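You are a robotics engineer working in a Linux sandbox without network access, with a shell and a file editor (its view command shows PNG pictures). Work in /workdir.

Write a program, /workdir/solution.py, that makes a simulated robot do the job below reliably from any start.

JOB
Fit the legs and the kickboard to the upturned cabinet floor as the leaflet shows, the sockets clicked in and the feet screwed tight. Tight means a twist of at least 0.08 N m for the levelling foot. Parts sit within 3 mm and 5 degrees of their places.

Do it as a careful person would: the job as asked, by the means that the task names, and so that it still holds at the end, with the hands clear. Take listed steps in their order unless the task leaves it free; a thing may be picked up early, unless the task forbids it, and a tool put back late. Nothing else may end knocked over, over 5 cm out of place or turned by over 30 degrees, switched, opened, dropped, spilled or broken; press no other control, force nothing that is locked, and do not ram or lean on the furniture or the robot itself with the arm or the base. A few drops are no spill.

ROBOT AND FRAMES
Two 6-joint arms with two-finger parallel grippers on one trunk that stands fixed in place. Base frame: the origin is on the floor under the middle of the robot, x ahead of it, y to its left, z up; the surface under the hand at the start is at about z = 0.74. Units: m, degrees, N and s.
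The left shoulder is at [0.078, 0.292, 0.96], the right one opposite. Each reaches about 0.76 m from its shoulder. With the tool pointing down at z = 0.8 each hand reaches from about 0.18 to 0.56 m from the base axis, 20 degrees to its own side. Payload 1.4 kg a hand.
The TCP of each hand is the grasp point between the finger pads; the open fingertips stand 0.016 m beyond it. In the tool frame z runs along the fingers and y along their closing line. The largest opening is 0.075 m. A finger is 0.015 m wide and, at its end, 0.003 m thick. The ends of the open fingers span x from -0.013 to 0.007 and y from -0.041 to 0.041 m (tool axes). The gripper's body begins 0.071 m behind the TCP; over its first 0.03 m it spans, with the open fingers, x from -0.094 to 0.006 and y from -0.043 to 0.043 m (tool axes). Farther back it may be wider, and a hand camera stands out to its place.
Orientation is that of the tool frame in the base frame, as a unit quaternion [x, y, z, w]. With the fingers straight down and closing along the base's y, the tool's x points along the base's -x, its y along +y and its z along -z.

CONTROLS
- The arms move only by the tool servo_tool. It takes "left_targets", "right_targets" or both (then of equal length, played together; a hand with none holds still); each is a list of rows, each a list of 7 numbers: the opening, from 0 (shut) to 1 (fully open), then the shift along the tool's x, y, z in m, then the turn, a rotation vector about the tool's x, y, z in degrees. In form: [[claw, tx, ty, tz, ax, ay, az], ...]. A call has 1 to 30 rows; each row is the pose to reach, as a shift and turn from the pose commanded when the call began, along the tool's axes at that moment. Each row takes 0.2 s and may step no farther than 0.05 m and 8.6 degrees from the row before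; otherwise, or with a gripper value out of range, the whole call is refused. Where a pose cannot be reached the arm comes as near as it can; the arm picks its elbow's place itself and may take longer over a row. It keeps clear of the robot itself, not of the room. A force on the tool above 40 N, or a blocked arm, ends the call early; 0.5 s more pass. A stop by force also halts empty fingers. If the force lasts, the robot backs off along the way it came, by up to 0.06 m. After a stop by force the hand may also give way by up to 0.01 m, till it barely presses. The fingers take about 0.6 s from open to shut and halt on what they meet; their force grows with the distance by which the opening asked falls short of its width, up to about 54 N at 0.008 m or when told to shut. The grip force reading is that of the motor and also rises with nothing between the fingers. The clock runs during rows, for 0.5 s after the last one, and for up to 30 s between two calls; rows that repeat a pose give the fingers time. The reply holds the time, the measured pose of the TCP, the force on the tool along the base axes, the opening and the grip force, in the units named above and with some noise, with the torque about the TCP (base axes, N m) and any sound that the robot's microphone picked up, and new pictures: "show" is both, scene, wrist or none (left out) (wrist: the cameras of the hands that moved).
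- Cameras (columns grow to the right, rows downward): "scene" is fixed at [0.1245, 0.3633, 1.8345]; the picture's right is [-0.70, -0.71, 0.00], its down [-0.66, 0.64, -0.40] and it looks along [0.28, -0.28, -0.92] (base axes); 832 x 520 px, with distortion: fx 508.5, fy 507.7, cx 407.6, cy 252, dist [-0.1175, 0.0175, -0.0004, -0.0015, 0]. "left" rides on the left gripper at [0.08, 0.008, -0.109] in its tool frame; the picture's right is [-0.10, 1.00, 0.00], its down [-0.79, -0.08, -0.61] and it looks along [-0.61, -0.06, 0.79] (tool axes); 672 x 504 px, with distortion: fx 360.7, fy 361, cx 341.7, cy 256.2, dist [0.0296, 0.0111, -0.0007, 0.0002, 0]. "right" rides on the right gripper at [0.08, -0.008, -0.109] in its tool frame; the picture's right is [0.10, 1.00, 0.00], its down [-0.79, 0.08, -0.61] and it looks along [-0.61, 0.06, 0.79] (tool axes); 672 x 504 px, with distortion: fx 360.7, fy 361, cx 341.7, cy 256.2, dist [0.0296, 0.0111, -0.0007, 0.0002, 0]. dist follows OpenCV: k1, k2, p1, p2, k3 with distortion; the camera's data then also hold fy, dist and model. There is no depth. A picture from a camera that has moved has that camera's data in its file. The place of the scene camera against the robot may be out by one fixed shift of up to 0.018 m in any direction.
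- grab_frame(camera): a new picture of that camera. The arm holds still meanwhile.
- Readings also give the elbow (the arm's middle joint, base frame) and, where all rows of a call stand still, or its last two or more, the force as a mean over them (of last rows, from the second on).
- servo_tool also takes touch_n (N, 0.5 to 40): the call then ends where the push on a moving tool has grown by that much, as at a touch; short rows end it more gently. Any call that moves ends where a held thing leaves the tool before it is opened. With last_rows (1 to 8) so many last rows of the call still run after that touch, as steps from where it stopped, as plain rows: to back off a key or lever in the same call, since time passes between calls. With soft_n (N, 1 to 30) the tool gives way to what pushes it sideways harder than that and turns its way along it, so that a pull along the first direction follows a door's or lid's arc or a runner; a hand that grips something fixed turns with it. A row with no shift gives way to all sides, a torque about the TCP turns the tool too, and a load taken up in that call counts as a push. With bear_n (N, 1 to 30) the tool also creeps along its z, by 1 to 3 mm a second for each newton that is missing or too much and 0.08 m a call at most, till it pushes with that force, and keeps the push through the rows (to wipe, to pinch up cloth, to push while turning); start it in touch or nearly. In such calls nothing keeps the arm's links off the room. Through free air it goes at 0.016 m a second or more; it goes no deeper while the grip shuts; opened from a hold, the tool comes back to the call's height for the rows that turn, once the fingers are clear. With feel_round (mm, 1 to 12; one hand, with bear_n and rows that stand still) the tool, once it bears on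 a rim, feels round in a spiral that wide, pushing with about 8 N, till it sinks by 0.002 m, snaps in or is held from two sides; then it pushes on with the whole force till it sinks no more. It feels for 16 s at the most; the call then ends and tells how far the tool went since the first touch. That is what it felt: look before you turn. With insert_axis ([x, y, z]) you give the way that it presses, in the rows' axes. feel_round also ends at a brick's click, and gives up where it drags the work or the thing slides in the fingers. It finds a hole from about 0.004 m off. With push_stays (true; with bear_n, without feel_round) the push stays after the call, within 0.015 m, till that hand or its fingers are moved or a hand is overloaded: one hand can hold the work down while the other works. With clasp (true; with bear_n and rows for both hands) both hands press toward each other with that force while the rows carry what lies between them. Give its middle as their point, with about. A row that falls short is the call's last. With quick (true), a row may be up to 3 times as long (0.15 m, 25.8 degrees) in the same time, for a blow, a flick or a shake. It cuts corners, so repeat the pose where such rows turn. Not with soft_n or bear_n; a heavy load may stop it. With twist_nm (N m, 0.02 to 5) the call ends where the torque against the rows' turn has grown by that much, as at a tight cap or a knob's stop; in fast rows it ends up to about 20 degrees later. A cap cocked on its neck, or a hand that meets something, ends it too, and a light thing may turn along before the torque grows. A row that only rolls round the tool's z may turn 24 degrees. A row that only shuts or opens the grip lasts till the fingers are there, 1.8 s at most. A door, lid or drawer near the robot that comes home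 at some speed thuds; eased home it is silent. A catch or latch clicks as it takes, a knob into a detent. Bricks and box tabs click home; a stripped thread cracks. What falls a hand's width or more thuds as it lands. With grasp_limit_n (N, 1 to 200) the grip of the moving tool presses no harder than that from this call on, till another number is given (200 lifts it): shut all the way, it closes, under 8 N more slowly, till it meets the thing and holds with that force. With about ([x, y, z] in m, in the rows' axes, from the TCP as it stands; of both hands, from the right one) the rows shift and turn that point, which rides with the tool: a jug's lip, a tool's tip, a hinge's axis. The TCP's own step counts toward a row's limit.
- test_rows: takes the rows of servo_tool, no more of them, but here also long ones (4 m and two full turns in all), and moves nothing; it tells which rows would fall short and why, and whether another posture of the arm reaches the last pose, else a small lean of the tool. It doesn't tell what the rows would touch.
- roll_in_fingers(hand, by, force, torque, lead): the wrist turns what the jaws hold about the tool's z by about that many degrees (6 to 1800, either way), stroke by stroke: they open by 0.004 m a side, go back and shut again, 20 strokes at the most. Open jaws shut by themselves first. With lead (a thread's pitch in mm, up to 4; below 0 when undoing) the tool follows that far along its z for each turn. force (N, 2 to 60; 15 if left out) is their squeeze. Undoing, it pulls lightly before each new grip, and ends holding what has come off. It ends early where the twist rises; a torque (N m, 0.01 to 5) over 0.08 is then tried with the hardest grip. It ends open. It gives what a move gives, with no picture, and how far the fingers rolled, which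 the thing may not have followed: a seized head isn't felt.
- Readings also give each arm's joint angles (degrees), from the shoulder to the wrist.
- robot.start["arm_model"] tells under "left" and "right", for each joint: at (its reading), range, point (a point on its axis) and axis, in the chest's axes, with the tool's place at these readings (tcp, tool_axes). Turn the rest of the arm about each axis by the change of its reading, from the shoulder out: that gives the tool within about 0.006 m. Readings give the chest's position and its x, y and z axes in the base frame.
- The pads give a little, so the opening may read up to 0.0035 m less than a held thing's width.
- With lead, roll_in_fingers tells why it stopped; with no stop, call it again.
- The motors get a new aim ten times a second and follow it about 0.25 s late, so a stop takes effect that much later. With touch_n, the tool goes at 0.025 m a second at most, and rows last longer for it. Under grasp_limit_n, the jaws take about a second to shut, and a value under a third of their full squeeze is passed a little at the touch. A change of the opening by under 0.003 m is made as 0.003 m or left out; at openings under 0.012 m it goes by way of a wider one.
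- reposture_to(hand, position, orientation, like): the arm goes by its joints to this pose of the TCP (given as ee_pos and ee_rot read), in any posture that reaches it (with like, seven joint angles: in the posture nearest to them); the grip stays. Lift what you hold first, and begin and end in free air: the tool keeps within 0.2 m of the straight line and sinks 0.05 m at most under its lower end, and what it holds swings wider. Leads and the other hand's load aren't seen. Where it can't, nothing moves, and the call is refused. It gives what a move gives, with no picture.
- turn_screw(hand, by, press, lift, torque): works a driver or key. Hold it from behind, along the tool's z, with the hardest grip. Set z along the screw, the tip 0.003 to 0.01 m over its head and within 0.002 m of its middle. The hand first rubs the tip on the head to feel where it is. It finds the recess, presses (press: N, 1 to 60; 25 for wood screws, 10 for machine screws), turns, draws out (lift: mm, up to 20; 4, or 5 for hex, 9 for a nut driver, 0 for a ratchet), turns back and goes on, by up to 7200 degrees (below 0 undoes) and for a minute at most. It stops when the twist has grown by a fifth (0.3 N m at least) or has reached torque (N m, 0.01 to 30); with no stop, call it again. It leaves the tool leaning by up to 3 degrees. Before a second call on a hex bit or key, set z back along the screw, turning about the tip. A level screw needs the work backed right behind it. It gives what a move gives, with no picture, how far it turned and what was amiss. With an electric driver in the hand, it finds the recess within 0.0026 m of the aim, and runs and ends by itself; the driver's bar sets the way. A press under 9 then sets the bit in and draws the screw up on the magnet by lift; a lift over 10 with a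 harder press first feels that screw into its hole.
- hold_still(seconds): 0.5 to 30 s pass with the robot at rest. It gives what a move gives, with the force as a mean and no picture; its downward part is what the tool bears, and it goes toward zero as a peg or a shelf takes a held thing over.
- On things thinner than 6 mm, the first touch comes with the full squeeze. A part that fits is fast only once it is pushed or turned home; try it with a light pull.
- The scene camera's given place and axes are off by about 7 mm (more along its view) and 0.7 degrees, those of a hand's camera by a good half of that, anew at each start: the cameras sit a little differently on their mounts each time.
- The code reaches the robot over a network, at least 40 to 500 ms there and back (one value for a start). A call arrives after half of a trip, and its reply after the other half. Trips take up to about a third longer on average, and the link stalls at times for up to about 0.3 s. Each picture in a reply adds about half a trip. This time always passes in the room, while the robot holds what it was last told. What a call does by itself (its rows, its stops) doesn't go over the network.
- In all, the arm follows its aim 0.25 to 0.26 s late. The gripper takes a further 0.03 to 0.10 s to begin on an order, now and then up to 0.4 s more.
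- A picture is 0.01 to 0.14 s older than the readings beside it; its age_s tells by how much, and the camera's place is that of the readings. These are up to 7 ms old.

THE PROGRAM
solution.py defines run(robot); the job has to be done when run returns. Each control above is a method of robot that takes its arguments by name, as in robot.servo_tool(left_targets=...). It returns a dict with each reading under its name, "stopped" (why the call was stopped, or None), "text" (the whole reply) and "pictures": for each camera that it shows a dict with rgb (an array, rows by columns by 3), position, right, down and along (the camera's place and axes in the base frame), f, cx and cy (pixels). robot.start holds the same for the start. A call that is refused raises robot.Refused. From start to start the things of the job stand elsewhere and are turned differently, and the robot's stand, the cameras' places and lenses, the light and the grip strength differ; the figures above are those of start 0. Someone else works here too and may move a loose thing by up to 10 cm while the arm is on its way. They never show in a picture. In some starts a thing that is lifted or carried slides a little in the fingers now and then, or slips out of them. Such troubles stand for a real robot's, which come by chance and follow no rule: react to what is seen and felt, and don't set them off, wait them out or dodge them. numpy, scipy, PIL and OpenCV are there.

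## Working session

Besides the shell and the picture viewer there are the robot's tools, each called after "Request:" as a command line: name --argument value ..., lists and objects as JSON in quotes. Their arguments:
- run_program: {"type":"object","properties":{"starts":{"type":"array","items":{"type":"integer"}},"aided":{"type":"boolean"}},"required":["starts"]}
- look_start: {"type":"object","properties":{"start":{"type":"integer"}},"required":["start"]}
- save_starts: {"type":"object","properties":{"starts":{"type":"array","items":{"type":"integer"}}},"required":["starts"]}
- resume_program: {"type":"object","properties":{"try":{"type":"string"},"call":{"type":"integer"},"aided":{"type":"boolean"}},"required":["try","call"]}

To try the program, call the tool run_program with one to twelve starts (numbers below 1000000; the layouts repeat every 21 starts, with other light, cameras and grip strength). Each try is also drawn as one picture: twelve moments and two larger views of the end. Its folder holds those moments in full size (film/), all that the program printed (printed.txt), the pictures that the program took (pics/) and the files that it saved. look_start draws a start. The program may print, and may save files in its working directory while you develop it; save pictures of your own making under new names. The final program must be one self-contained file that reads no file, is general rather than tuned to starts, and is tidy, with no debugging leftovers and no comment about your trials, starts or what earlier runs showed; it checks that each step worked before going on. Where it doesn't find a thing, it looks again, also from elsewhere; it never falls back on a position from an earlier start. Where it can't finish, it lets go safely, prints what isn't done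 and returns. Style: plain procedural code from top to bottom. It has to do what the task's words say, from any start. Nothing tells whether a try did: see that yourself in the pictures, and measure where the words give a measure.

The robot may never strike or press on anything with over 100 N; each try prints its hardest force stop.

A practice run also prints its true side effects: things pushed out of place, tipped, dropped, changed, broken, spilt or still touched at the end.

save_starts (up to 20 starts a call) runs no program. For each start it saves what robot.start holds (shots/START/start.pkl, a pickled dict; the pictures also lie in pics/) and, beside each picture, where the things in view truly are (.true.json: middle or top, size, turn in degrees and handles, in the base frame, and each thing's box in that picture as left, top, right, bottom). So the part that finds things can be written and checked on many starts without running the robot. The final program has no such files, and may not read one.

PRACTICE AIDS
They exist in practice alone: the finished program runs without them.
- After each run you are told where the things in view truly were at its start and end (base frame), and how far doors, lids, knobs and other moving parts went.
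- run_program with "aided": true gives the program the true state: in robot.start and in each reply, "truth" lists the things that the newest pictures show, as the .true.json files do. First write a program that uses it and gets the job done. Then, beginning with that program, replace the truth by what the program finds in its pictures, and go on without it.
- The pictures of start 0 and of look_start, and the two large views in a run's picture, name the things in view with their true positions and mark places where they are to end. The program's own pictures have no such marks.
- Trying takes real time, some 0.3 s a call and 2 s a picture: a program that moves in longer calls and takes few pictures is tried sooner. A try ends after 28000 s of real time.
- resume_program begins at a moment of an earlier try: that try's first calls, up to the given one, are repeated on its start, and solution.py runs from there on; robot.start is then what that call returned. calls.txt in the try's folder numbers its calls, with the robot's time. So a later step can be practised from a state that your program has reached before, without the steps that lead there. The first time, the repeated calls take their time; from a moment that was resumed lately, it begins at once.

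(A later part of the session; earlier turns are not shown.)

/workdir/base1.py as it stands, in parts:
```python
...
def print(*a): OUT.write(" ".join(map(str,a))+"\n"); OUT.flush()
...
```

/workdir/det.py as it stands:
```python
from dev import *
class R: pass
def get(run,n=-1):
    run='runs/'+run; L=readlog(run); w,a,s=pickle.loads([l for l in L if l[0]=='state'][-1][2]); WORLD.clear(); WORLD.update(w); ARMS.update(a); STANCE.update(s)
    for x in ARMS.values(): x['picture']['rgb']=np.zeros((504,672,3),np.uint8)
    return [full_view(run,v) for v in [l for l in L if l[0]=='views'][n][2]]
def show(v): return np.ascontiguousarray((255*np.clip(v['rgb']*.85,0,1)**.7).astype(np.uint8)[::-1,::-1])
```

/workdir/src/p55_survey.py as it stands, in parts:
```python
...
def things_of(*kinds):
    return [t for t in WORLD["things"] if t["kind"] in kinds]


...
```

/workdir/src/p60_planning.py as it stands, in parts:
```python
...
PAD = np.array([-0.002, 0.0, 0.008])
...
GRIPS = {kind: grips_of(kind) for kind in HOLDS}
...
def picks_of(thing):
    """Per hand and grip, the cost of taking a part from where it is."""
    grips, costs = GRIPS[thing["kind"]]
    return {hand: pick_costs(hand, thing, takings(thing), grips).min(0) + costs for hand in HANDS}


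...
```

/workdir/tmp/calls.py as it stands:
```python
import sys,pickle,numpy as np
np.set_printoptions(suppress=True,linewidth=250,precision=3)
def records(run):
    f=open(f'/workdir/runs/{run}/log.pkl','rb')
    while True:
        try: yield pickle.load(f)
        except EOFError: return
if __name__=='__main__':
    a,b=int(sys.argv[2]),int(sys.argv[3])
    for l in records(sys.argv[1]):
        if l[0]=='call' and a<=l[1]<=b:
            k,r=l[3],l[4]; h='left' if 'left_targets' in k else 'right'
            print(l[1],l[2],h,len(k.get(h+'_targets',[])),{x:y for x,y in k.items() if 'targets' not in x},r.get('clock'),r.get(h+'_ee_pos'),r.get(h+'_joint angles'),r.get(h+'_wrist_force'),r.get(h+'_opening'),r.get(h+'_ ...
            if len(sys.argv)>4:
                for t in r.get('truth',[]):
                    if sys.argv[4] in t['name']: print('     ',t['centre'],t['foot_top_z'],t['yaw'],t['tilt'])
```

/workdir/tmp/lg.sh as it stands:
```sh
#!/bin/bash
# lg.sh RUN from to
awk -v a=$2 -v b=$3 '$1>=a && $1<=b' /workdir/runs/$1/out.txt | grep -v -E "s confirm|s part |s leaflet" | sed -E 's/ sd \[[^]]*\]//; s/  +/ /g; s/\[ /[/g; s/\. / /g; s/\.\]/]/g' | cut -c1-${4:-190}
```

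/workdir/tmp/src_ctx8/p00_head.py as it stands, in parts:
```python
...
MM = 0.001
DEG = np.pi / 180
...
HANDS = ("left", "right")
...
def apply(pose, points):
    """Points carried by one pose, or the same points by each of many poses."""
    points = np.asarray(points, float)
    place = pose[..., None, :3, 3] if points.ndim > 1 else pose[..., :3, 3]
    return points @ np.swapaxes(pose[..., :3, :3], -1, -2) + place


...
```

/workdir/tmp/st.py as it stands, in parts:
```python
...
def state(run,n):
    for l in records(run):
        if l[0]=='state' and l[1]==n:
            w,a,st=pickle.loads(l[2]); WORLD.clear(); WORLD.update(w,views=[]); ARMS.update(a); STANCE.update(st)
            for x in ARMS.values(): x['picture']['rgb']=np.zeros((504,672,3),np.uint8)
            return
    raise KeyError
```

```bash
cd /workdir && cat hooks.py
```

```text
import pickle as _pk, time as _time, traceback as _tb, os as _os
np.set_printoptions(suppress=True,linewidth=250,precision=2)
cv2.setNumThreads(1)
_OUT=open('out.txt','w'); _LOG=open('log.pkl','wb'); _N=[0,0]; _os.makedirs('fits',exist_ok=True)
def dbg(*a):
    _OUT.write('%d %.0fs '%(_N[0],WORLD['reply']['clock'])+' '.join('%g'%round(x,2) if isinstance(x,float) else str(x) for x in a)+'\n'); _OUT.flush()
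def mmd(step): return np.r_[np.asarray(step[:3])/MM,np.asarray(step[3:])/DEG].round(1)
_KNOWN=('_ee_pos','_ee_rot','_wrist_force','_mean force','_wrist_torque','_opening','_grasp_force','_joint angles','_elbow',' z of')
class _Proxy:
    def __init__(s,r):
        s.r=r; s.start=r.start; s.Refused=r.Refused
        _pk.dump(('start',{a:({c:{x:y for x,y in p.items() if x!='rgb'} for c,p in b.items()} if a=='pictures' else b) for a,b in r.start.items()}),_LOG)
    def __getattr__(s,name):
        def f(**k):
            r=getattr(s.r,name)(**k); _N[0]+=1
            for c,p in r.get('pictures',{}).items(): p['call']=(_N[0],c)
            slim={a:({c:{x:y for x,y in p.items() if x!='rgb'} for c,p in b.items()} if a=='pictures' else b) for a,b in r.items()}
            _pk.dump(('call',_N[0],name,k,slim),_LOG); _LOG.flush()
            ex={a:b for a,b in r.items() if not a.endswith(_KNOWN) and a not in ('text','clock','truth','pictures','chest position','chest axes','stops so far') and b is not None}
            if ex: dbg('!',name,ex)
            return r
        return f
_make_view=make_view
def make_view(picture,pose,white):
    v=_make_view(picture,pose,white); v['call']=picture.get('call'); v['white']=np.array(white); return v
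def slim_view(v): return {k:x for k,x in v.items() if k!='rgb'}
def _draw(view,things,others,size=300):
    pts,n,c=visible_edges(view,list(things),list(others),2,2.0); U=project(view,pts)
    im=(255*np.clip(view['rgb']*.85,0,1)**.6).astype(np.uint8)
    m=project(view,apply(things[0]['pose'],np.vstack([p['points'] for p in SHAPES[things[0]['kind']]]))); m=np.clip(m,0,im.shape[1::-1]); lo,hi=m.min(0),m.max(0); c=(lo+hi)/2; half=max(hi-lo)/2+15
    if half>150: size*=2
    scale=size/2/half; o=c-half
    im=cv2.warpAffine(im,np.array([[scale,0,-o[0]*scale],[0,scale,-o[1]*scale]]),(size,size),flags=cv2.INTER_CUBIC)
    for u in (U-o)*scale: cv2.circle(im,(int(u[0]*16),int(u[1]*16)),10,(255,0,0),-1,cv2.LINE_AA,4)
    return np.ascontiguousarray(im[::-1,::-1]) if view.get('hand') else im
def dbg_fit(tag,views,things,others,fit):
    ch=fit['pose']@inverse(things[0]['pose']); placed=[{'kind':t['kind'],'pose':ch@t['pose']} for t in things]
    sd=np.sqrt(np.diag(np.linalg.inv(fit['info']+np.diag(spread(50,20)**-2.))))
    dbg('fit',tag,things[0]['kind'],'%.2f'%fit['share'],fit['count'],'d',mmd(step_between(things[0]['pose'],fit['pose'])),'sd',mmd(sd),'at',(fit['pose'][:3,3]/MM).round(1),'%.1f'%(yaw_of(fit['pose'])/DEG),'%.1f'%(tilt_of(fit['pose'])/DEG))
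    _pk.dump(('fit',_N[0],tag,[slim_view(v) for v in views],[dict(t) for t in things],[dict(t) for t in others],fit),_LOG); _LOG.flush()
    _N[1]+=1; im=_draw(views[-1],placed,others); cv2.putText(im,'%d %s %.2f'%(_N[0],tag,fit['share']),(3,14),0,.45,(255,255,0),1)
    cv2.imwrite('fits/%04d_%03d_%s_%s.jpg'%(_N[0],_N[1],tag,things[0]['kind']),im[...,::-1])
def dbg_arm(tag,hand,goal=None):
    a=ARMS[hand]; r=WORLD['reply']; T=tool_now(hand)
    dbg(tag,hand[0],'tcp',(T[:3,3]/MM).round(1),*(['err',mmd(step_between(goal,T))] if goal is not None else []),'lag',((a['aim']-a['q'])/DEG).round(1),'F',np.round(r.get(hand+'_mean force',r[hand+'_wrist_force']),1),'T',r[hand+'_wrist_torque'],'o',round(a['opening']/MM,1),r[hand+'_grasp_force'])
def dbg_state(tag=''):
    arms={h:dict(a,picture={k:v for k,v in a['picture'].items() if k!='rgb'}) for h,a in ARMS.items()}
    _pk.dump(('state',_N[0],_pk.dumps(({k:v for k,v in WORLD.items() if k not in ('robot','reply','views')},arms,STANCE)),tag),_LOG); _LOG.flush(); dbg('STATE',tag)
_STATE=None
def restore(robot):
    import base64
    w,a,st=_pk.loads(base64.b64decode(_STATE[1])); _N[0]=_STATE[0]; WORLD.update(w,robot=robot,reply=robot.start,views=[]); ARMS.update(a); STANCE.update(st)
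    for x in ARMS.values(): x['picture']['rgb']=np.zeros((504,672,3),np.uint8)
    dbg('RESUMED')
def _logged(run):
    def wrapped(robot):
        t=_time.process_time()
        try: run(_Proxy(robot))
        except Exception: _OUT.write(_tb.format_exc()); print('CRASH',_tb.format_exc()[-100:])
        dbg_state(); _OUT.write('cpu %.0f s\n'%(_time.process_time()-t)); _OUT.flush()
    return wrapped
_KINDS={'cabinet leg':'leg','leg socket':'socket','levelling foot':'foot','plinth clip':'clip','cabinet floor':'floor','green kickboard':'board'}
def truth_things(reply):
    out=[]
    tr=reply['truth']
    for t in tr:
        k=_KINDS.get(t['name'])
        if not k: continue
        T=frame(rot_z(t['yaw']*DEG),[*t['centre'][:2],t['foot_top_z'][0]])
        if k=='floor': T[2,3]=.756
        if k=='board': T=T@frame(place=(0,.0045,0))
        if k=='clip': T=T@frame(place=(0,-.0115,0))
        out.append({'kind':k,'pose':T,'tilt':t['tilt']})
    return out
def dbg_truth(kind,near,reply=None):
    r=reply or WORLD['reply']
    if 'truth' not in r: return
    c=[t for t in r['truth'] if _KINDS.get(t['name'])==kind]
    if c:
        t=min(c,key=lambda t:np.linalg.norm(np.array(t['centre'][:2])-near[:2])); dbg('   truth',kind,t['centre'],t['foot_top_z'],'yaw',t['yaw'],'tilt',t['tilt'])
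def dbg_part(tag,hand,T):
    a=ARMS[hand]; r=WORLD['reply']
    dbg(tag,'err',*mmd(step_between(T,part_now(hand))),'lag',*((a['aim']-a['q'])/DEG).round(1),'F',*np.round(r.get(hand+'_mean force',r[hand+'_wrist_force']),0),'T',*r[hand+'_wrist_torque'])
def dbg_views(views):
    _pk.dump(('views',_N[0],[slim_view(v) for v in views]),_LOG); _LOG.flush()
def dbg_world():
    dbg('WORLD',' '.join('%s%s%s'%(t['kind'],(middle_of(t)/MM).round().astype(int).tolist(),'' if tilt_of(t['pose'])<.1 else 't%.0f'%(tilt_of(t['pose'])/DEG)) for t in WORLD['things'] if 'seat' not in t))
def dbg_plan(p):
    t=p['thing']; T=t['pose']@p['grip']
    dbg('PLAN',t['kind'],(middle_of(t)/MM).round(),'tilt %.0f'%(tilt_of(t['pose'])/DEG),p['hand'],'seat',p['seat'],'slant %.0f'%(np.arccos(-T[2,2])/DEG),'pad',(apply(p['grip'],PAD)/MM).round(),(joints_for(p['hand'],T)/DEG).round(),*([] if p['seat'] is not None else ['to',(p['pose'][:3,3]/MM).round(),'tilt %.0f'%(tilt_of(p['pose'])/DEG)]))
def dbg_resume(robot):
    if _STATE: restore(robot)
```

```bash
cd /workdir && export OMP_NUM_THREADS=1 OPENBLAS_NUM_THREADS=1; cat > tmp/q.py <<'E'
import sys; sys.path.insert(0,'/workdir/tmp'); sys.path.insert(0,'/workdir')
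from st import *
E
cat tmp/st.py; cat tmp/w.py | head -40; cat tmp/pl.py; python3 tmp/calls.py 032_start0 511 513 | cut -c1-900 | head -30
```

```text
import sys; sys.path.insert(0,'/workdir'); sys.path.insert(0,'/workdir/tmp')
import dev as D
from dev import *
from calls import records
for _n in ('dbg','dbg_fit','dbg_arm','dbg_part','dbg_truth','dbg_plan','dbg_state','dbg_views','dbg_world'): setattr(D,_n,lambda *a:None)
def state(run,n):
    for l in records(run):
        if l[0]=='state' and l[1]==n:
            w,a,st=pickle.loads(l[2]); WORLD.clear(); WORLD.update(w,views=[]); ARMS.update(a); STANCE.update(st)
            for x in ARMS.values(): x['picture']['rgb']=np.zeros((504,672,3),np.uint8)
            return
    raise KeyError
import sys,time; sys.path.insert(0,'/workdir')
from det import *
import dev
dev.dbg=lambda *a:None
def world(s):
    w,a,st=pickle.load(open('/workdir/tmp/world%d.pkl'%s,'rb')); WORLD.clear(); WORLD.update(w); ARMS.update(a); STANCE.update(st)
    for x in ARMS.values(): x['picture']['rgb']=np.zeros((504,672,3),np.uint8)
def seat_it(t,seat): t.update(seat=seat,pose=WORLD['floor']['pose']@home_of(t['kind'],seat))
def slant(T): return np.arccos(-T[2,2])/DEG
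_w=world
def world(s):
    _w(s); WORLD.setdefault('failed',[]); WORLD['known']=True
    WORLD['ground']=ConvexHull(np.vstack([apply(t["pose"], corners(t["kind"])) for t in WORLD["things"]])[:,:2]).equations
from w import *
for s in map(int,sys.argv[1:]):
    world(s); t0=time.time(); out=''
    for kind in STEPS:
        for k in range(12):
            seats=free_seats(kind); loose=[t for t in things_of(kind) if 'seat' not in t]
            if not seats or not loose: break
            p=plan_move(loose,seats) or clearing_plan(loose,seats)
            if not p:
                out+=' !!%s%s'%(kind,[(middle_of(t)[:2]/MM).round().tolist() for t in loose])
                for t,x in zip(loose,seats): seat_it(t,x)
                break
            t=p['thing']; T=t['pose']@p['grip']; G=GRIPS[t['kind']]; c=G[1][np.abs(G[0]-p['grip']).sum((1,2)).argmin()]
            out+=' %s%s%s/%.0f%s'%(t['kind'][0],p['hand'][0].upper(),p['seat'] if p['seat'] is not None else '_' if p['pose'][2,2]>.9 else '~',slant(T),'' if not c else '*%.0f'%(100*c))
            if p['seat'] is None: t['pose']=p['pose']
            else: seat_it(t,p['seat'])
            if t['kind']=='board' and p['seat'] is None: out+=str((p['pose'][:2,3]/MM).round())+'%.0f'%(yaw_of(p['pose'])/DEG)
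    print(s,'%.0fs'%(time.time()-t0),out,flush=True)
511 servo_tool right 6 {'grasp_limit_n': 200} 1432.2 [0.2005, -0.1835, 0.8049] [31.3, 5.0, 0.0, 144.0, 31.7, 88.9, 32.3] [2.2, -0.2, 6.6] 0.0531 54.2
512 servo_tool right 6 {} 1434.6 [0.2023, -0.1835, 0.8399] [30.9, -0.9, 0.0, 139.7, 42.0, 88.8, 32.2] [-0.3, 0.0, -0.5] 0.0 41.1
513 servo_tool right 4 {} 1436.2 [0.2022, -0.1833, 0.8398] [30.9, -0.9, 0.0, 139.7, 42.0, 88.8, 32.2] [0.1, 0.0, 0.0] 0.0452 0.0
```

```bash
cd /workdir && export OMP_NUM_THREADS=1 OPENBLAS_NUM_THREADS=1; cat dev.py | head -20; cat src/p10_shapes.py; cat > tmp/q.py <<'E'
from st import *
state('032_start0',538)
f=[t for t in things_of('foot') if 'seat' not in t][0]
print(f['pose'].round(3), f.get('share'))
P=picks_of(f)
G,c=GRIPS['foot']
for h in HANDS:
    ok=np.isfinite(P[h]); print(h,ok.sum())
    for k in np.argsort(P[h])[:5]:
        print(P[h][k], np.arccos(-G[k][2,2])/DEG, apply(G[k],PAD)/MM)
print(np.unique((np.arccos(-G[:,2,2])/DEG).round()))
E
cd tmp && python3 q.py
```

```text
import glob as _g, pickle, json, sys
from lib_dev import *
for _f in sorted(_g.glob('/workdir/src/p*.py')): exec(compile(open(_f).read(),_f,'exec'))
np.set_printoptions(suppress=True,linewidth=200,precision=2)
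def rep_cam(p):
    U,_,V=np.linalg.svd(np.array([p['right'],p['down'],p['along']]).T); return frame(U@V,p['position'])
def rep_tool(r,h): return frame(Rotation.from_quat(r[h+'_ee_rot']).as_matrix(),r[h+'_ee_pos'])
def draw(view,things,others=(),scale=3,crop=True,size=None,gamma=.7):
    pts,n,c=visible_edges(view,list(things),list(others),2,1.5); U=project(view,pts)
    im=(255*np.clip(view['rgb']*.85,0,1)**gamma).astype(np.uint8)
    if crop:
        m=project(view,apply(things[0]['pose'],np.vstack([p['points'] for p in SHAPES[things[0]['kind']]]))); lo,hi=m.min(0),m.max(0); c=(lo+hi)/2; half=min(max(hi-lo)/2+12,330); scale=(size or 380)/2/half; o=c-half; sz=(size or 380,)*2
    else: o=np.zeros(2); sz=(int(im.shape[1]*scale),int(im.shape[0]*scale))
    im=cv2.warpAffine(im,np.array([[scale,0,-o[0]*scale],[0,scale,-o[1]*scale]]),sz,flags=cv2.INTER_CUBIC)
    for u in (U-o)*scale: cv2.circle(im,(int(u[0]*16),int(u[1]*16)),10,(255,0,0),-1,cv2.LINE_AA,4)
    return im
def readlog(run):
    f=open(f'/workdir/{run}/log.pkl','rb'); out=[]
    while True:
        try: out.append(pickle.load(f))
# ---------------------------------------------------------------- shapes (in mm, z up from the base)

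TOP, BLACK, GREY, WHITE, GREEN, WOOD, VOID, HOLE, HAND, RIM = range(10)


def solid(points, material, traced=True, sparse=1.0):
    """A convex piece with its faces and edges."""
    points = np.asarray(points, float) * MM
    hull = ConvexHull(points)
    edges, between = [], []
    for face, (corners, neighbours) in enumerate(zip(hull.simplices, hull.neighbors)):
        for k, other in enumerate(neighbours):
            if face < other and hull.equations[face, :3] @ hull.equations[other, :3] < 1 - 1e-9:
                edges.append(points[np.delete(corners, k)])
                between.append((face, other))
    middle = points.mean(0)
    return {"points": points[hull.vertices], "faces": hull.equations, "edges": np.array(edges),
            "between": np.array(between), "planes": np.unique(hull.equations.round(8), axis=0),
            "middle": middle, "radius": np.linalg.norm(points - middle, axis=1).max(),
            "material": material, "traced": traced, "sparse": sparse}


def circle(radius, sides=32, x=0.0, y=0.0):
    angles = np.arange(sides) * 2 * np.pi / sides
    return np.c_[x + radius * np.cos(angles), y + radius * np.sin(angles)]


def rounded(half, radius, steps):
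    """A square with rounded corners; with two steps they are cut off."""
    angles = np.linspace(0, np.pi / 2, steps)
    corner = half - radius + radius * np.c_[np.cos(angles), np.sin(angles)]
    return np.vstack([corner * (sx, sy) for sx in (-1, 1) for sy in (-1, 1)])


def layers(*pairs):
    return np.vstack([np.c_[shape, np.full(len(shape), z)] for shape, z in pairs])


def prism(shape, low, high):
    return layers((shape, low), (shape, high))


def box(xs, ys, zs):
    return [(x, y, z) for x in xs for y in ys for z in zs]


def socket_shape(peg=4.7, low=10.0, plate=5.7, corner=7.0, boss=23.0, bevel=1.0, tip=1.0):
    pieces = [solid(layers((rounded(29 - bevel, corner - bevel, 5), low),
                           (rounded(29, corner, 5), low + bevel),
                           (rounded(29, corner, 5), low + plate - bevel),
                           (rounded(29 - bevel, corner - bevel, 5), low + plate)), BLACK),
              solid(layers((circle(boss), low + plate - 1), (circle(boss), 38 - bevel),
                           (circle(boss - bevel), 38)), BLACK)]
    for x, y in PEGS:
        pieces.append(solid(layers((circle(peg - tip, 12, x, y), 0), (circle(peg, 12, x, y), 1.5),
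                                   (circle(peg, 12, x, y), low + 1)), BLACK))
    return pieces


def leg_shape(half=13.0, cut=4.0, spigot=22.0, bore=11.3, sunk=1.3, bevel=0.4, tip=0.5, wide=16.0):
    return [solid(layers((rounded(half - tip, cut, 2), 0), (rounded(half, cut, 2), tip),
                         (rounded(half, cut, 2), spigot + 1)), BLACK),
            solid(layers((circle(wide), spigot), (circle(wide), 95 - bevel),
                         (circle(wide - bevel), 95)), BLACK),
            solid(prism(circle(bore), 94.95 - sunk, 95 - sunk), VOID)]


def foot_shape(stem=10.5, neck=30.0, collar=16.8, knob=48.3, rim=27.1, bevel=2.0, under=1.0, tip=3.5):
    return [solid(layers((circle(stem - tip, 24), 0), (circle(stem, 24), tip),
                         (circle(stem, 24), neck + 1)), BLACK),
            solid(prism(circle(collar), neck, knob + 1), BLACK),
            solid(layers((circle(rim - under, 12), knob), (circle(rim, 12), knob + under),
                         (circle(rim, 12), 64 - bevel), (circle(rim - bevel, 12), 64)), BLACK)]


def clip_shape(inner=16.7, outer=21.0, gap=34.7, neck=3.8, head=10.7, back=35.1, end=38.1, cut=2.2,
               drop=2.6, tall=15.3):
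    angles = (np.linspace(gap, 360 - gap, 19) - 90) * DEG
    ways = np.c_[np.cos(angles), np.sin(angles)]
    pieces = [solid(prism(np.vstack([ways[i:i + 2] * inner, ways[i:i + 2] * outer]), 0, tall), GREY)
              for i in range(18)]
    return pieces + [solid(box((-neck, neck), (inner + 1, back + 1), (0, tall)), GREY),
                     solid(box((-head, head), (back, end), (2.4, tall - drop))
                           + box((2.4 - head, head - 2.4), (back, end), [0])
                           + box((cut - head, head - cut), (back, end), [tall]), GREY)]


def floor_shape():
    return [solid(box((-170, 170), (-120, 120), (-0.05, 0)), WHITE, sparse=2.0),
            solid(box((-169.9, 169.9), (-119.9, 119.9), (-16, -0.05)), RIM, traced=False),
            solid(prism(np.array([(-11.5, 72), (11.5, 72), (0, 89.5)]), 0, 0.05), HOLE)]


def board_shape(inner=5.3, outer=15.45, wall=3.6, lip=2.9, low=22.0, high=53.9, thick=8.1, proud=16.6,
                cut=2.4, rise=4.0):
    pieces = [solid(box((-170, 170), (-thick, thick), (0, 115)), GREEN, sparse=2.0)]
    for x, side in product((-115, 115), (-1, 1)):
        far, faces = x + side * outer, (-proud, lip - proud)
        pieces += [solid(box((far - side * wall, far), (lip - proud, -thick), (low, high)), BLACK),
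                   solid(box((x + side * inner, far), faces, (low + rise, high))
                         + box((x + side * (inner + cut), far), faces, [low]), BLACK)]
    return pieces


def stand_shape(near=45.0, far=68.0, slot=10.0, wide=29.0, high=30.0, base=6.0):
    return [solid(box((-far, far), (-wide, wide), (0, base)), WOOD)] + [
        solid(box((a * near, a * far), (b * slot, b * wide), (base, high)), WOOD)
        for a, b in product((-1, 1), (-1, 1))]


def finger_shape(side):
    sections = [[(x, side * y, z) for x in (6.5, far) for y in (0, thick)]
                for z, far, thick in ((16, -4, 2), (0, -18, 5), (-28, -42, 15), (-44, -56, 20),
                                      (-58, -70, 23), (-72, -94, 23))]
    return [solid(a + b, HAND, traced=False) for a, b in zip(sections, sections[1:])]


PEGS = [(x, y) for x in (-20, 20) for y in (-20, 20)]
SHAPES = {
    "socket": socket_shape(), "leg": leg_shape(), "foot": foot_shape(), "clip": clip_shape(),
    "floor": floor_shape(), "board": board_shape(), "stand": stand_shape(),
    "block": [solid(box((-78, 78), (-78, 78), (0, 41)), WOOD)] + [
        solid(prism(circle(11.5, 16, 2 * x, 2 * y), 41, 41.05), HOLE) for x, y in PEGS],
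    "leaflet": [solid(box((-210, 210), (-97, 97), [0]) + box((-210, 210), [0], [265]), WHITE)],
    "trunk": [solid(box((-100, 172), (-440, 440), (745, 843)), HAND, traced=False)],
    "holes": [solid(prism(circle(4.7, 16, x, y), 0, 0.05), HOLE, sparse=0.7) for x, y in PEGS],
    "finger+": finger_shape(1), "finger-": finger_shape(-1),
    "palm": [solid(box((-94, 7), (-60, 60), (-100, -62)), HAND, traced=False)],
    "link": [solid(layers((circle(30, 6), -42), (circle(54, 8), 0), (circle(30, 6), 42)), HAND,
                   traced=False)],
}


def hand_things(tool, opening):
    return [{"kind": "finger+", "pose": tool @ frame(place=(0, opening / 2, 0))},
            {"kind": "finger-", "pose": tool @ frame(place=(0, -opening / 2, 0))},
            {"kind": "palm", "pose": tool}]


[[ 0.979 -0.202  0.     0.271]
 [-0.202 -0.979 -0.001 -0.251]
 [ 0.001  0.001 -1.     0.804]
 [ 0.     0.     0.     1.   ]] 0.9965435395341938
left 7
0.2260359633022901 135.0 [ 0.  0. 52.]
0.22699299509621315 135.0 [ 0.  0. 52.]
0.23858072513446657 130.0 [ 0.  0. 52.]
0.24423426596362674 135.0 [ 0.  0. 52.]
0.2661645967200062 130.0 [ 0.  0. 52.]
right 6
0.21910060308407234 135.0 [ 0.  0. 52.]
0.2210772120590807 135.0 [ 0.  0. 52.]
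0.23172778397450625 130.0 [ 0.  0. 52.]
0.23185580307535253 135.0 [ 0.  0. 52.]
0.2389341510870022 130.0 [ 0.  0. 52.]
[  0.   3.   5.   6.   9.  10.  12.  15.  18.  20.  21.  24.  25.  27.  30.  33.  35.  36.  39.  40.  42.  45.  48.  50.  51.  53.  54.  55.  56.  57.  58.  59.  60.  61.  62.  63.  64.  65.  66.  67.  68.  69.  70.  71.  72.  73.  74.  75.  80.
  85.  90.  95. 100. 105. 110. 115. 120. 125. 130. 135.]
```

```bash
cd /workdir && bash tmp/lg.sh 032_start1 518 606 200 | grep -v "fit m" | cut -c1-170 | sed -E 's/! servo_tool.*torque grew.*/TWISTSTOP/' | head -90
```

```text
518 1449s fit floor holes 0.91 408 d [1.2 0.3 0.2 0.2 -0 -0.1] at [303.5 0.4 756.2] -92.8 0.2
518 1449s seated? foot [0.9 -1.4 13.3 -0.9 -0.3 0 ] 121.29
518 1449s truth foot [0.299, -0.003, 0.87] [0.838, 0.902] yaw -34 tilt 0
518 1449s STATE step
518 1449s STROKE right 27 0
519 1452s foot height 13.18
519 1452s truth foot [0.299, -0.003, 0.87] [0.838, 0.902] yaw -34 tilt 0
521 1457s foot height 13.69
521 1457s truth foot [0.299, -0.003, 0.87] [0.838, 0.902] yaw -34 tilt 0
522 1460s shut r tcp [301.6 -5.7 899 ] lag [0.8 -1.6 -0.2 -0.8 -0.8 0 ] F [4.1 4.9 0.2] T [-0.11, -0.01, -0.06] o 53.3 14.9
524 1469s turned r tcp [299.9 3.9 897.1] err [-0.3 4.8 -4.2 0.8 0 0.6] lag [-0.2 -2.2 0.7 -0.3 0.1 2 ] F [5.5 5.6 0.2] T [0.04, 0.0, 0.08] o 53.3 14.8
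527 1478s foot height 11.99
527 1478s truth foot [0.299, -0.003, 0.868] [0.836, 0.9] yaw 171 tilt 0
528 1481s shut r tcp [303.4 -5 897.1] lag [0.8 -1.7 -0.1 -0.8 1.1 0 ] F [4 4.8 0.1] T [-0.02, 0.13, -0.07] o 53.3 12.1
530 1491s turned r tcp [300.1 2.5 895.2] err [-1.6 2.4 -4.4 0.4 0.3 0.3] lag [-0.2 -2 0.4 -0.5 -0 1.8] F [5.1 5.8 0.4] T [0.02, 0.07, 0.09] o 53.3 11.9
533 1500s foot height 10.66
533 1500s truth foot [0.299, -0.003, 0.867] [0.835, 0.899] yaw 16 tilt 0
534 1503s shut r tcp [302.9 -6.3 897.1] lag [0.8 -1.5 -0.4 -0.8 1.1 0 ] F [3.2 3.8 0.1] T [-0.01, 0.07, -0.07] o 53.5 11.9
536 1511s turned r tcp [301.1 3.4 895.1] err [-0.8 4 -4.5 0.8 0.2 0.7] lag [-0.2 -2.2 0.7 -0.4 0.2 2.3] F [5 5.5 0.4] T [0.05, -0.04, 0.1] o 53.5 11.5
539 1520s foot height 8.78
539 1520s truth foot [0.299, -0.003, 0.865] [0.833, 0.897] yaw -138 tilt 0
540 1524s shut r tcp [303.8 -5.4 895.6] lag [0.8 -1.8 0 -0.9 1.1 0 ] F [3.8 4.5 0 ] T [-0.03, 0.07, -0.06] o 53.3 12.3
542 1532s turned r tcp [300.4 2.4 893.4] err [-1.7 3.1 -4.8 0.5 0.3 0.5] lag [-0.2 -2.1 0.4 -0.5 0.1 2 ] F [4.8 6.1 -0.1] T [0.02, 0.0, 0.07] o 53.3 12
545 1541s foot height 6.72
545 1541s truth foot [0.299, -0.003, 0.863] [0.831, 0.895] yaw 68 tilt 0
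546 1544s shut r tcp [304.6 -5.2 893.8] lag [0.9 -1.9 0.1 -1 1.1 0.1] F [4 4.6 -0.1] T [-0.05, 0.1, -0.07] o 53 10.9
548 1552s turned r tcp [300.7 2.4 891.8] err [-1.5 2.9 -4.5 0.3 0.4 0.5] lag [-0.2 -2.3 0.8 -0.8 -0 2 ] F [4.9 5.8 0.3] T [0.01, -0.03, 0.13] o 53 10.8
551 1561s foot height 5.23
551 1561s truth foot [0.299, -0.003, 0.862] [0.83, 0.894] yaw -87 tilt 0
552 1564s shut r tcp [304.6 -6.2 891.9] lag [0.9 -1.5 -0.4 -0.7 1.1 0.1] F [3.4 3.7 -0.2] T [-0.01, 0.1, -0.04] o 52.8 9.5
554 1574s turned r tcp [301 2.8 890 ] err [-1.7 3 -4.3 0.6 0.7 0.4] lag [-0 -2.3 0.7 -0.8 0.4 2.1] F [5 6.4 0.6] T [-0.02, -0.02, 0.09] o 52.8 9.3
557 1582s foot height 3.38
557 1582s truth foot [0.299, -0.003, 0.86] [0.828, 0.892] yaw 119 tilt 0
558 1586s shut r tcp [303.8 -5.5 890.2] lag [0.8 -1.7 -0.1 -0.9 1.2 0 ] F [3 3.5 -0.1] T [0.0, 0.04, -0.04] o 52.8 11
560 1595s turned r tcp [300.7 2.6 888.3] err [-1.7 2.7 -4.5 0.6 0.4 1.5] lag [-0.2 -2.2 0.6 -0.5 0.2 3 ] F [5 5.7 0.1] T [0.06, -0.02, 0.22] o 52.8 10.9
563 1603s foot height 1.89
563 1603s truth foot [0.299, -0.003, 0.858] [0.826, 0.89] yaw -33 tilt 0
564 1607s shut r tcp [304.1 -5.5 888.9] lag [0.8 -1.7 -0 -0.9 1.1 0 ] F [3.6 4.2 -0.2] T [0.0, 0.06, -0.06] o 53.3 13.1
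566 1618s turned r tcp [294.5 3.2 889.5] err [-7.7 3.5 -1.4 0.7 1 2.2] lag [-0.7 -1.8 0.6 -1.3 0.6 3.3] F [4.1 6.8 1.3] T [-0.09, 0.03, 0.32] o 52.8 10
569 1626s foot height 1.65
569 1626s truth foot [0.299, -0.003, 0.858] [0.826, 0.89] yaw -36 tilt 0
570 1630s shut r tcp [304.1 -5.6 887.3] lag [0.8 -1.7 -0.1 -0.9 1.1 0 ] F [3.4 4 -0.2] T [-0.02, 0.09, -0.04] o 53 12.7
572 1640s turned r tcp [299 1.1 887.6] err [-3.4 1.4 -1.8 0.5 0.5 2 ] lag [-0.2 -1.9 0.7 -1.1 0.2 3.5] F [4.3 5.8 1 ] T [-0.03, 0.0, 0.33] o 52.8 10.9
575 1649s foot height 1.78
575 1649s truth foot [0.299, -0.003, 0.858] [0.826, 0.89] yaw -37 tilt 0
576 1652s shut r tcp [303.2 -6.5 887 ] lag [0.8 -1.5 -0.3 -0.8 1.1 0.1] F [3.4 3.8 -0.2] T [-0.04, 0.09, -0.03] o 53 12.2
578 1663s turned r tcp [299.7 0.2 886.9] err [-2.1 0.9 -2.4 0.5 0 1.9] lag [-0.2 -1.7 0.3 -0.6 -0.1 3.4] F [4.8 5.7 1.2] T [-0.06, -0.01, 0.32] o 52.8 11.9
581 1672s foot height 1.65
581 1672s truth foot [0.299, -0.003, 0.858] [0.826, 0.89] yaw -37 tilt 0
582 1675s shut r tcp [304.1 -4.9 887.1] lag [0.8 -1.8 0 -0.9 1.1 0.1] F [4 4.8 0.1] T [-0.01, 0.11, -0.07] o 53 9.7
584 1687s turned r tcp [294.4 3.2 887.3] err [-7.6 3.4 -2.1 0.6 0.9 2 ] lag [-0.7 -1.8 0.4 -1.1 0.5 3 ] F [3.1 5.8 0.4] T [-0.07, -0.02, 0.36] o 52.6 14.9
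587 1696s foot height 1.81
587 1696s truth foot [0.299, -0.003, 0.858] [0.826, 0.89] yaw -35 tilt 0
588 1699s shut r tcp [304.1 -5.5 887.3] lag [0.9 -1.7 0 -1 1.1 0.1] F [3.3 4 -0.1] T [-0.05, 0.1, 0.01] o 53 13.3
590 1710s turned r tcp [294.9 3.4 887.4] err [-7 3.5 -1.9 0.4 0.8 2.6] lag [-0.8 -2 0.9 -1.4 0.3 3.5] F [3.4 6.1 1.3] T [-0.09, -0.05, 0.39] o 52.8 12.1
593 1719s foot height 1.74
593 1719s truth foot [0.299, -0.003, 0.858] [0.826, 0.89] yaw -36 tilt 0
594 1723s shut r tcp [303.3 -6.1 886.5] lag [0.9 -1.6 -0.3 -0.8 1.2 0.1] F [4.4 5.4 -0.2] T [-0.07, 0.13, -0.01] o 53 12.5
596 1734s turned r tcp [298.8 0.9 887 ] err [-3.1 1.2 -2.4 0.5 0.2 1.9] lag [-0.3 -1.7 0.4 -0.8 -0 3.3] F [4.4 5.4 0.6] T [-0.06, 0.02, 0.32] o 52.8 11.3
599 1743s foot height 1.72
599 1743s truth foot [0.299, -0.003, 0.858] [0.826, 0.89] yaw -37 tilt 0
600 1747s shut r tcp [303.7 -6.1 886.8] lag [0.8 -1.6 -0.3 -0.8 1.1 -0 ] F [3.9 4.7 -0.1] T [-0.03, 0.08, -0.03] o 53 12.3
601 1747s TWISTSTOP
601 1750s turned r tcp [302.2 1.8 888.3] err [0 2.3 -1 0.8 -0.2 127.4] lag [0 0 0 0 0 0] F [0.6 2.5 1.2] T [0.02, -0.02, 0.03] o 53 12
603 1754s twist r tcp [301.9 1.5 888.3] err [-0.6 -0.3 0 -0.2 -0.1 2.5] lag [-0.3 1.4 -1.8 0.9 -0.1 4 ] F [-3.7 -7 0.2] T [0.1, -0.04, 0.36] o 52.8 55.2
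606 1757s STATE step
606 1757s PLAN board [567 141 802] tilt 0 left seat None slant 15 pad [-20 0 103] [15 76 14 88 75 -74] to [510 420 740] tilt 0
```

```bash
cd /workdir && bash tmp/lg.sh 032_start9 590 700 200 | grep -v "fit floor" | grep -v "fit m" | cut -c1-150 | head -90; bash tmp/lg.sh 032_start9 590 760 200 | grep -E "s board|TROUB|PLAN"
```

```text
590 1929s twist l tcp [300.5 297.5 888.3] err [2 0.4 -0 0.1 0.7 2.2] lag [1.1 1.3 -1.5 -0.7 -0.2 -3.5] F [-6.3 1.6 0.2] T [-0.03, -0.11, 0.58] o 52.3 
593 1934s STATE step
593 1934s PLAN board [563 194 803] tilt 0 left seat 0 slant 15 pad [0 0 103] [11 65 34 79 75 -76]
593 1934s lookout 50 [0.66 1.16 1.22]
597 1949s at grasp l tcp [563.5 194.9 852.1] err [1.1 -2.7 -3.9 0.3 0.2 -0.7] lag [0.6 1.7 0.7 -1.1 0.8 0.3] F [0.4 1 2.7] T [0.0, 0.13, -0.07] o 45 0
599 1953s at grasp l tcp [561.1 197.2 853.8] err [-1.4 -0.4 -2.2 -0.2 0.5 -0.3] lag [0.6 1.5 0.8 -1.5 1.1 0.6] F [-0 0.9 2.4] T [0.02, 0.11, -0.05] o 
600 1956s shut l tcp [559.3 197.3 853.7] lag [0.5 1.5 0.8 -1.8 0.8 0.2] F [-0.2 1.4 5.2] T [-0.23, 0.17, -0.14] o 15.8 52
602 1960s lookout 50 [1.04 1.05 1.09]
605 1974s ! grab_frame {'taken': ''}
608 1979s ! grab_frame {'taken': ''}
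608 1979s waiting [[-0.8, 6.2, 30.6], [-0.8, 5.0, 30.8]]
609 1982s lower 28 0 err -1.6 1.2 22.9 0.2 0.5 0.3 lag 0.8 -2.5 -0.1 1.9 -0.4 0.8 F 10 -1 -3 T -0.01 -0.11 -0.02
610 1982s ! grab_frame {'taken': ''}
610 1982s sliding 28 [[-0.4, -1.6, 22.6], [-0.4, 0.3, 21.1]]
611 1985s lower 22 0 err -0.7 0.1 19.3 0.2 0.3 0.4 lag -0.2 -2.3 0.2 1.6 -2 -0.9 F 9 -3 -3 T 0.14 -0.1 0.19
612 1985s ! grab_frame {'taken': ''}
612 1985s sliding 22 [[0.1, -1.4, 20.5], [0.1, 0.3, 19.3]]
613 1988s lower 16 0 err -0.9 -1.7 13.5 -0.2 0.3 0.5 lag -0.2 0.4 0.2 1.6 -1.6 -0.9 F 3 -1 -2 T 0.08 -0.07 0.18
614 1988s ! grab_frame {'taken': ''}
614 1988s sliding 16 [[1.4, -1.5, 13.3], [1.4, -0.3, 15.0]]
615 1992s lower 11 0 err -1.2 -1.2 8.3 0 0.3 0 lag 0.6 0.4 0.1 1.5 0.2 -0.6 F 1 1 -2 T -0.07 -0.03 0.15
616 1992s ! grab_frame {'taken': ''}
616 1992s sliding 11 [[2.1, -8.4, 10.5], [2.0, -4.3, 6.1]]
617 1995s lower 5 0 err -2.5 1.4 -0.5 0.5 0.7 0.4 lag -0.4 -0.3 -0.2 -1.3 0.4 -1.5 F 5 -3 -0 T 0.32 0.21 0.23
618 1995s ! grab_frame {'taken': ''}
618 1995s sliding 5 [[-2.8, 4.4, -0.4], [-2.8, -0.3, -0.4]]
619 1998s lower -1 2 err 4 1 -1.3 0.2 -1 -0.3 lag -0.3 1.5 -0.6 0.1 -1.6 0.7 F -6 1 1 T 0.22 -0.07 -0.15
620 1998s ! grab_frame {'taken': ''}
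620 1998s sliding -1 [[-0.6, 4.1, -0.9], [-0.7, 2.0, 0.0]]
621 2005s lower 38 0 err -1.5 -1.4 26.7 0.2 0.7 -0.2 lag 0.4 -3.4 -2.5 2.1 -0.7 0.4 F 0 1 -8 T -0.04 -0.15 -0.04
622 2005s ! grab_frame {'taken': ''}
625 2010s ! grab_frame {'taken': ''}
625 2010s waiting [[0.4, 2.2, 32.6], [0.4, 1.9, 31.6]]
626 2013s lower 28 0 err -1.9 1.5 17.7 0.3 0.8 0.5 lag 0.2 -0.4 -0.4 2.5 -0.5 0.1 F 7 -1 -2 T 0.05 -0.08 0.09
627 2013s ! grab_frame {'taken': ''}
627 2013s sliding 28 [[-0.5, -1.7, 17.2], [-0.5, -1.5, 16.8]]
628 2017s lower 22 0 err -2.6 -1.5 15.3 -0.2 0.9 0.1 lag 0.6 -2.9 -1.6 3.9 0.3 0.7 F 6 -1 -7 T -0.06 -0.22 0
629 2017s ! grab_frame {'taken': ''}
629 2017s sliding 22 [[0.6, -0.8, 14.2], [0.6, -1.6, 14.6]]
630 2020s lower 16 0 err -1.6 -0.4 14.2 -0.1 0.4 -0.2 lag 0.4 -2.3 -1.6 3.5 0 1 F 0 0 -7 T -0.07 -0.27 -0.06
631 2020s ! grab_frame {'taken': ''}
631 2020s sliding 16 [[0.6, -0.7, 14.6], [0.6, -1.8, 14.8]]
632 2023s lower 11 0 err -0.4 -1.6 11.6 -0.1 0 -0.3 lag 0.3 0.7 0.2 1.3 0 1 F 2 0 -1 T 0.01 -0.07 -0.09
633 2023s ! grab_frame {'taken': ''}
633 2023s sliding 11 [[0.6, -0.7, 12.7], [0.6, -1.5, 12.6]]
634 2027s lower 5 0 err -0.5 0.8 7 0.2 -0 -0.1 lag -0.4 0.7 -0.3 -1.2 -0.2 0.4 F 0 -1 -1 T 0 0.07 -0.06
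635 2027s ! grab_frame {'taken': ''}
635 2027s sliding 5 [[-1.4, -1.2, 9.1], [-1.8, -13.1, 12.7]]
636 2032s lower -1 2 err -4.3 -0.5 2.1 -0 1 -1.9 lag 0.5 0.8 1.3 -3.3 1.3 2.2 F 6 0 8 T -0.28 0.43 -0.5
637 2032s ! grab_frame {'taken': ''}
637 2032s sliding -1 [[-2.1, 3.3, 4.4], [-3.7, -21.5, 16.2]]
638 2038s lower 38 0 err -10.1 4.9 35.6 1.7 1.3 -4.2 lag 0.1 -2 -2.9 -0.5 0.4 4.1 F -5 3 -9 T 0.05 -0.06 -0.73
639 2038s ! grab_frame {'taken': ''}
642 2043s ! grab_frame {'taken': ''}
642 2043s waiting [[-0.5, 1.5, 34.8], [-0.6, 6.5, 33.5]]
645 2048s ! grab_frame {'taken': ''}
645 2048s waiting [[0.2, 4.7, 31.7], [0.2, 3.9, 32.3]]
646 2051s lower 28 0 err -2.3 0.6 18.4 0.1 1 0.2 lag 0.6 -0.6 0.2 1.9 -0 0.8 F 5 0 -2 T -0.01 -0.04 -0.05
647 2051s ! grab_frame {'taken': ''}
647 2051s sliding 28 [[-1.2, -1.4, 17.9], [-1.2, -1.1, 16.3]]
648 2055s lower 22 0 err -2.3 0.6 13.8 0.2 1.2 0.1 lag 0.6 -3.5 -0.9 3.4 -0 0.9 F 6 -0 -6 T -0.05 -0.22 -0.06
649 2055s ! grab_frame {'taken': ''}
649 2055s sliding 22 [[-0.2, -0.5, 13.2], [-0.2, -1.4, 13.6]]
650 2058s lower 16 0 err -1.4 -0.1 13.2 -0.1 0.3 -0.2 lag 0.4 -2.2 -1.7 3.8 0.1 1.1 F 4 -0 -6 T -0.04 -0.24 -0.14
651 2058s ! grab_frame {'taken': ''}
651 2058s sliding 16 [[0.0, -0.6, 13.5], [0.0, -1.4, 14.0]]
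652 2061s lower 11 0 err 0 -0 8 -0 -0.1 -0.2 lag 0.4 0.6 -0.3 2.1 -0.1 1.1 F 3 -0 -1 T 0.03 -0.02 -0.11
653 2061s ! grab_frame {'taken': ''}
653 2061s sliding 11 [[0.6, -6.2, 13.5], [0.6, -8.0, 10.4]]
654 2066s lower 5 0 err -4.2 1.2 1.6 0.5 1.1 -0.1 lag 0.3 -0.4 0.4 -2.4 0.4 0.3 F 4 0 3 T -0.22 0.22 -0.15
655 2066s ! grab_frame {'taken': ''}
655 2066s sliding 5 [[-6.2, 3.0, 0.5], [-7.8, -20.8, 13.4]]
656 2070s lower -1 2 err -8.9 8 6 1 1.2 -3.7 lag 0.7 2.1 0.2 -3.9 0.6 4.5 F -6 6 5 T -0.46 0.19 -0.89
657 2070s ! grab_frame {'taken': ''}
657 2070s sliding -1 [[0.8, -1.9, 4.3], [0.7, 3.1, -1.0]]
658 2077s lower 38 0 err -2.2 -0.6 26.6 -0 0.9 -0.5 lag -0.4 -3.4 -2.5 1.8 -0.8 -0.6 F 0 -1 -8 T 0.04 -0.16 0
659 2077s ! grab_frame {'taken': ''}
662 2082s ! grab_frame {'taken': ''}
662 2082s waiting [[-0.0, 2.6, 32.5], [-0.0, 4.3, 32.8]]
663 2086s lower 28 0 err -2.4 -0.2 21 0 0.7 0 lag 0.6 0.1 -0.3 2.2 -0.1 -0.6 F 3 -0 -2 T 0.03 -0.06 0.15
664 2086s ! grab_frame {'taken': ''}
664 2086s sliding 28 [[-0.3, -0.8, 21.2], [-0.3, -0.4, 21.0]]
665 2088s lower 22 0 err -0.9 0.6 19.1 0 0.5 0 lag 0.5 -2.5 -1.3 3.6 0.2 -0.1 F 6 -2 -6 T 0.02 -0.22 0.07
666 2088s ! grab_frame {'taken': ''}
666 2088s sliding 22 [[-0.2, -2.0, 17.3], [-0.2, 0.2, 16.1]]
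667 2091s lower 16 0 err -0.5 -0 10.3 0 0.7 0.6 lag 0.4 -3 0.5 1.6 0.2 -1.1 F 10 -3 -3 T -0.02 -0.03 0.25
668 2091s ! grab_frame {'taken': ''}
668 2091s sliding 16 [[-0.2, -1.4, 10.6], [-0.2, 0.1, 11.6]]
669 2094s lower 11 0 err -2.4 0.1 8.7 -0.1 0.4 0.3 lag 0.6 0.7 -2 3.9 0.3 -0.9 F -6 3 -5 T -0.11 -0.24 0.19
670 2094s ! grab_frame {'taken': ''}
593 1934s PLAN board [563 194 803] tilt 0 left seat 0 slant 15 pad [0 0 103] [11 65 34 79 75 -76]
695 2142s board [[3.0, -5.0, 5.6], [2.7, -16.5, 8.4]]
695 2142s TROUBLE the board hasn't stayed in its place
720 2238s PLAN board [477 191 814] tilt 1 left seat 0 slant 12 pad [0 0 103] [14 39 78 67 101 106]
721 2249s PLAN board [485 191 813] tilt 3 left seat 0 slant 11 pad [0 0 103] [14 38 81 62 101 105]
722 2254s PLAN board [477 192 814] tilt 1 left seat 0 slant 11 pad [0 0 103] [14 40 77 67 101 106]
753 2317s board [[0.0, -0.9, -0.6], [0.0, -0.1, -0.4]]
```

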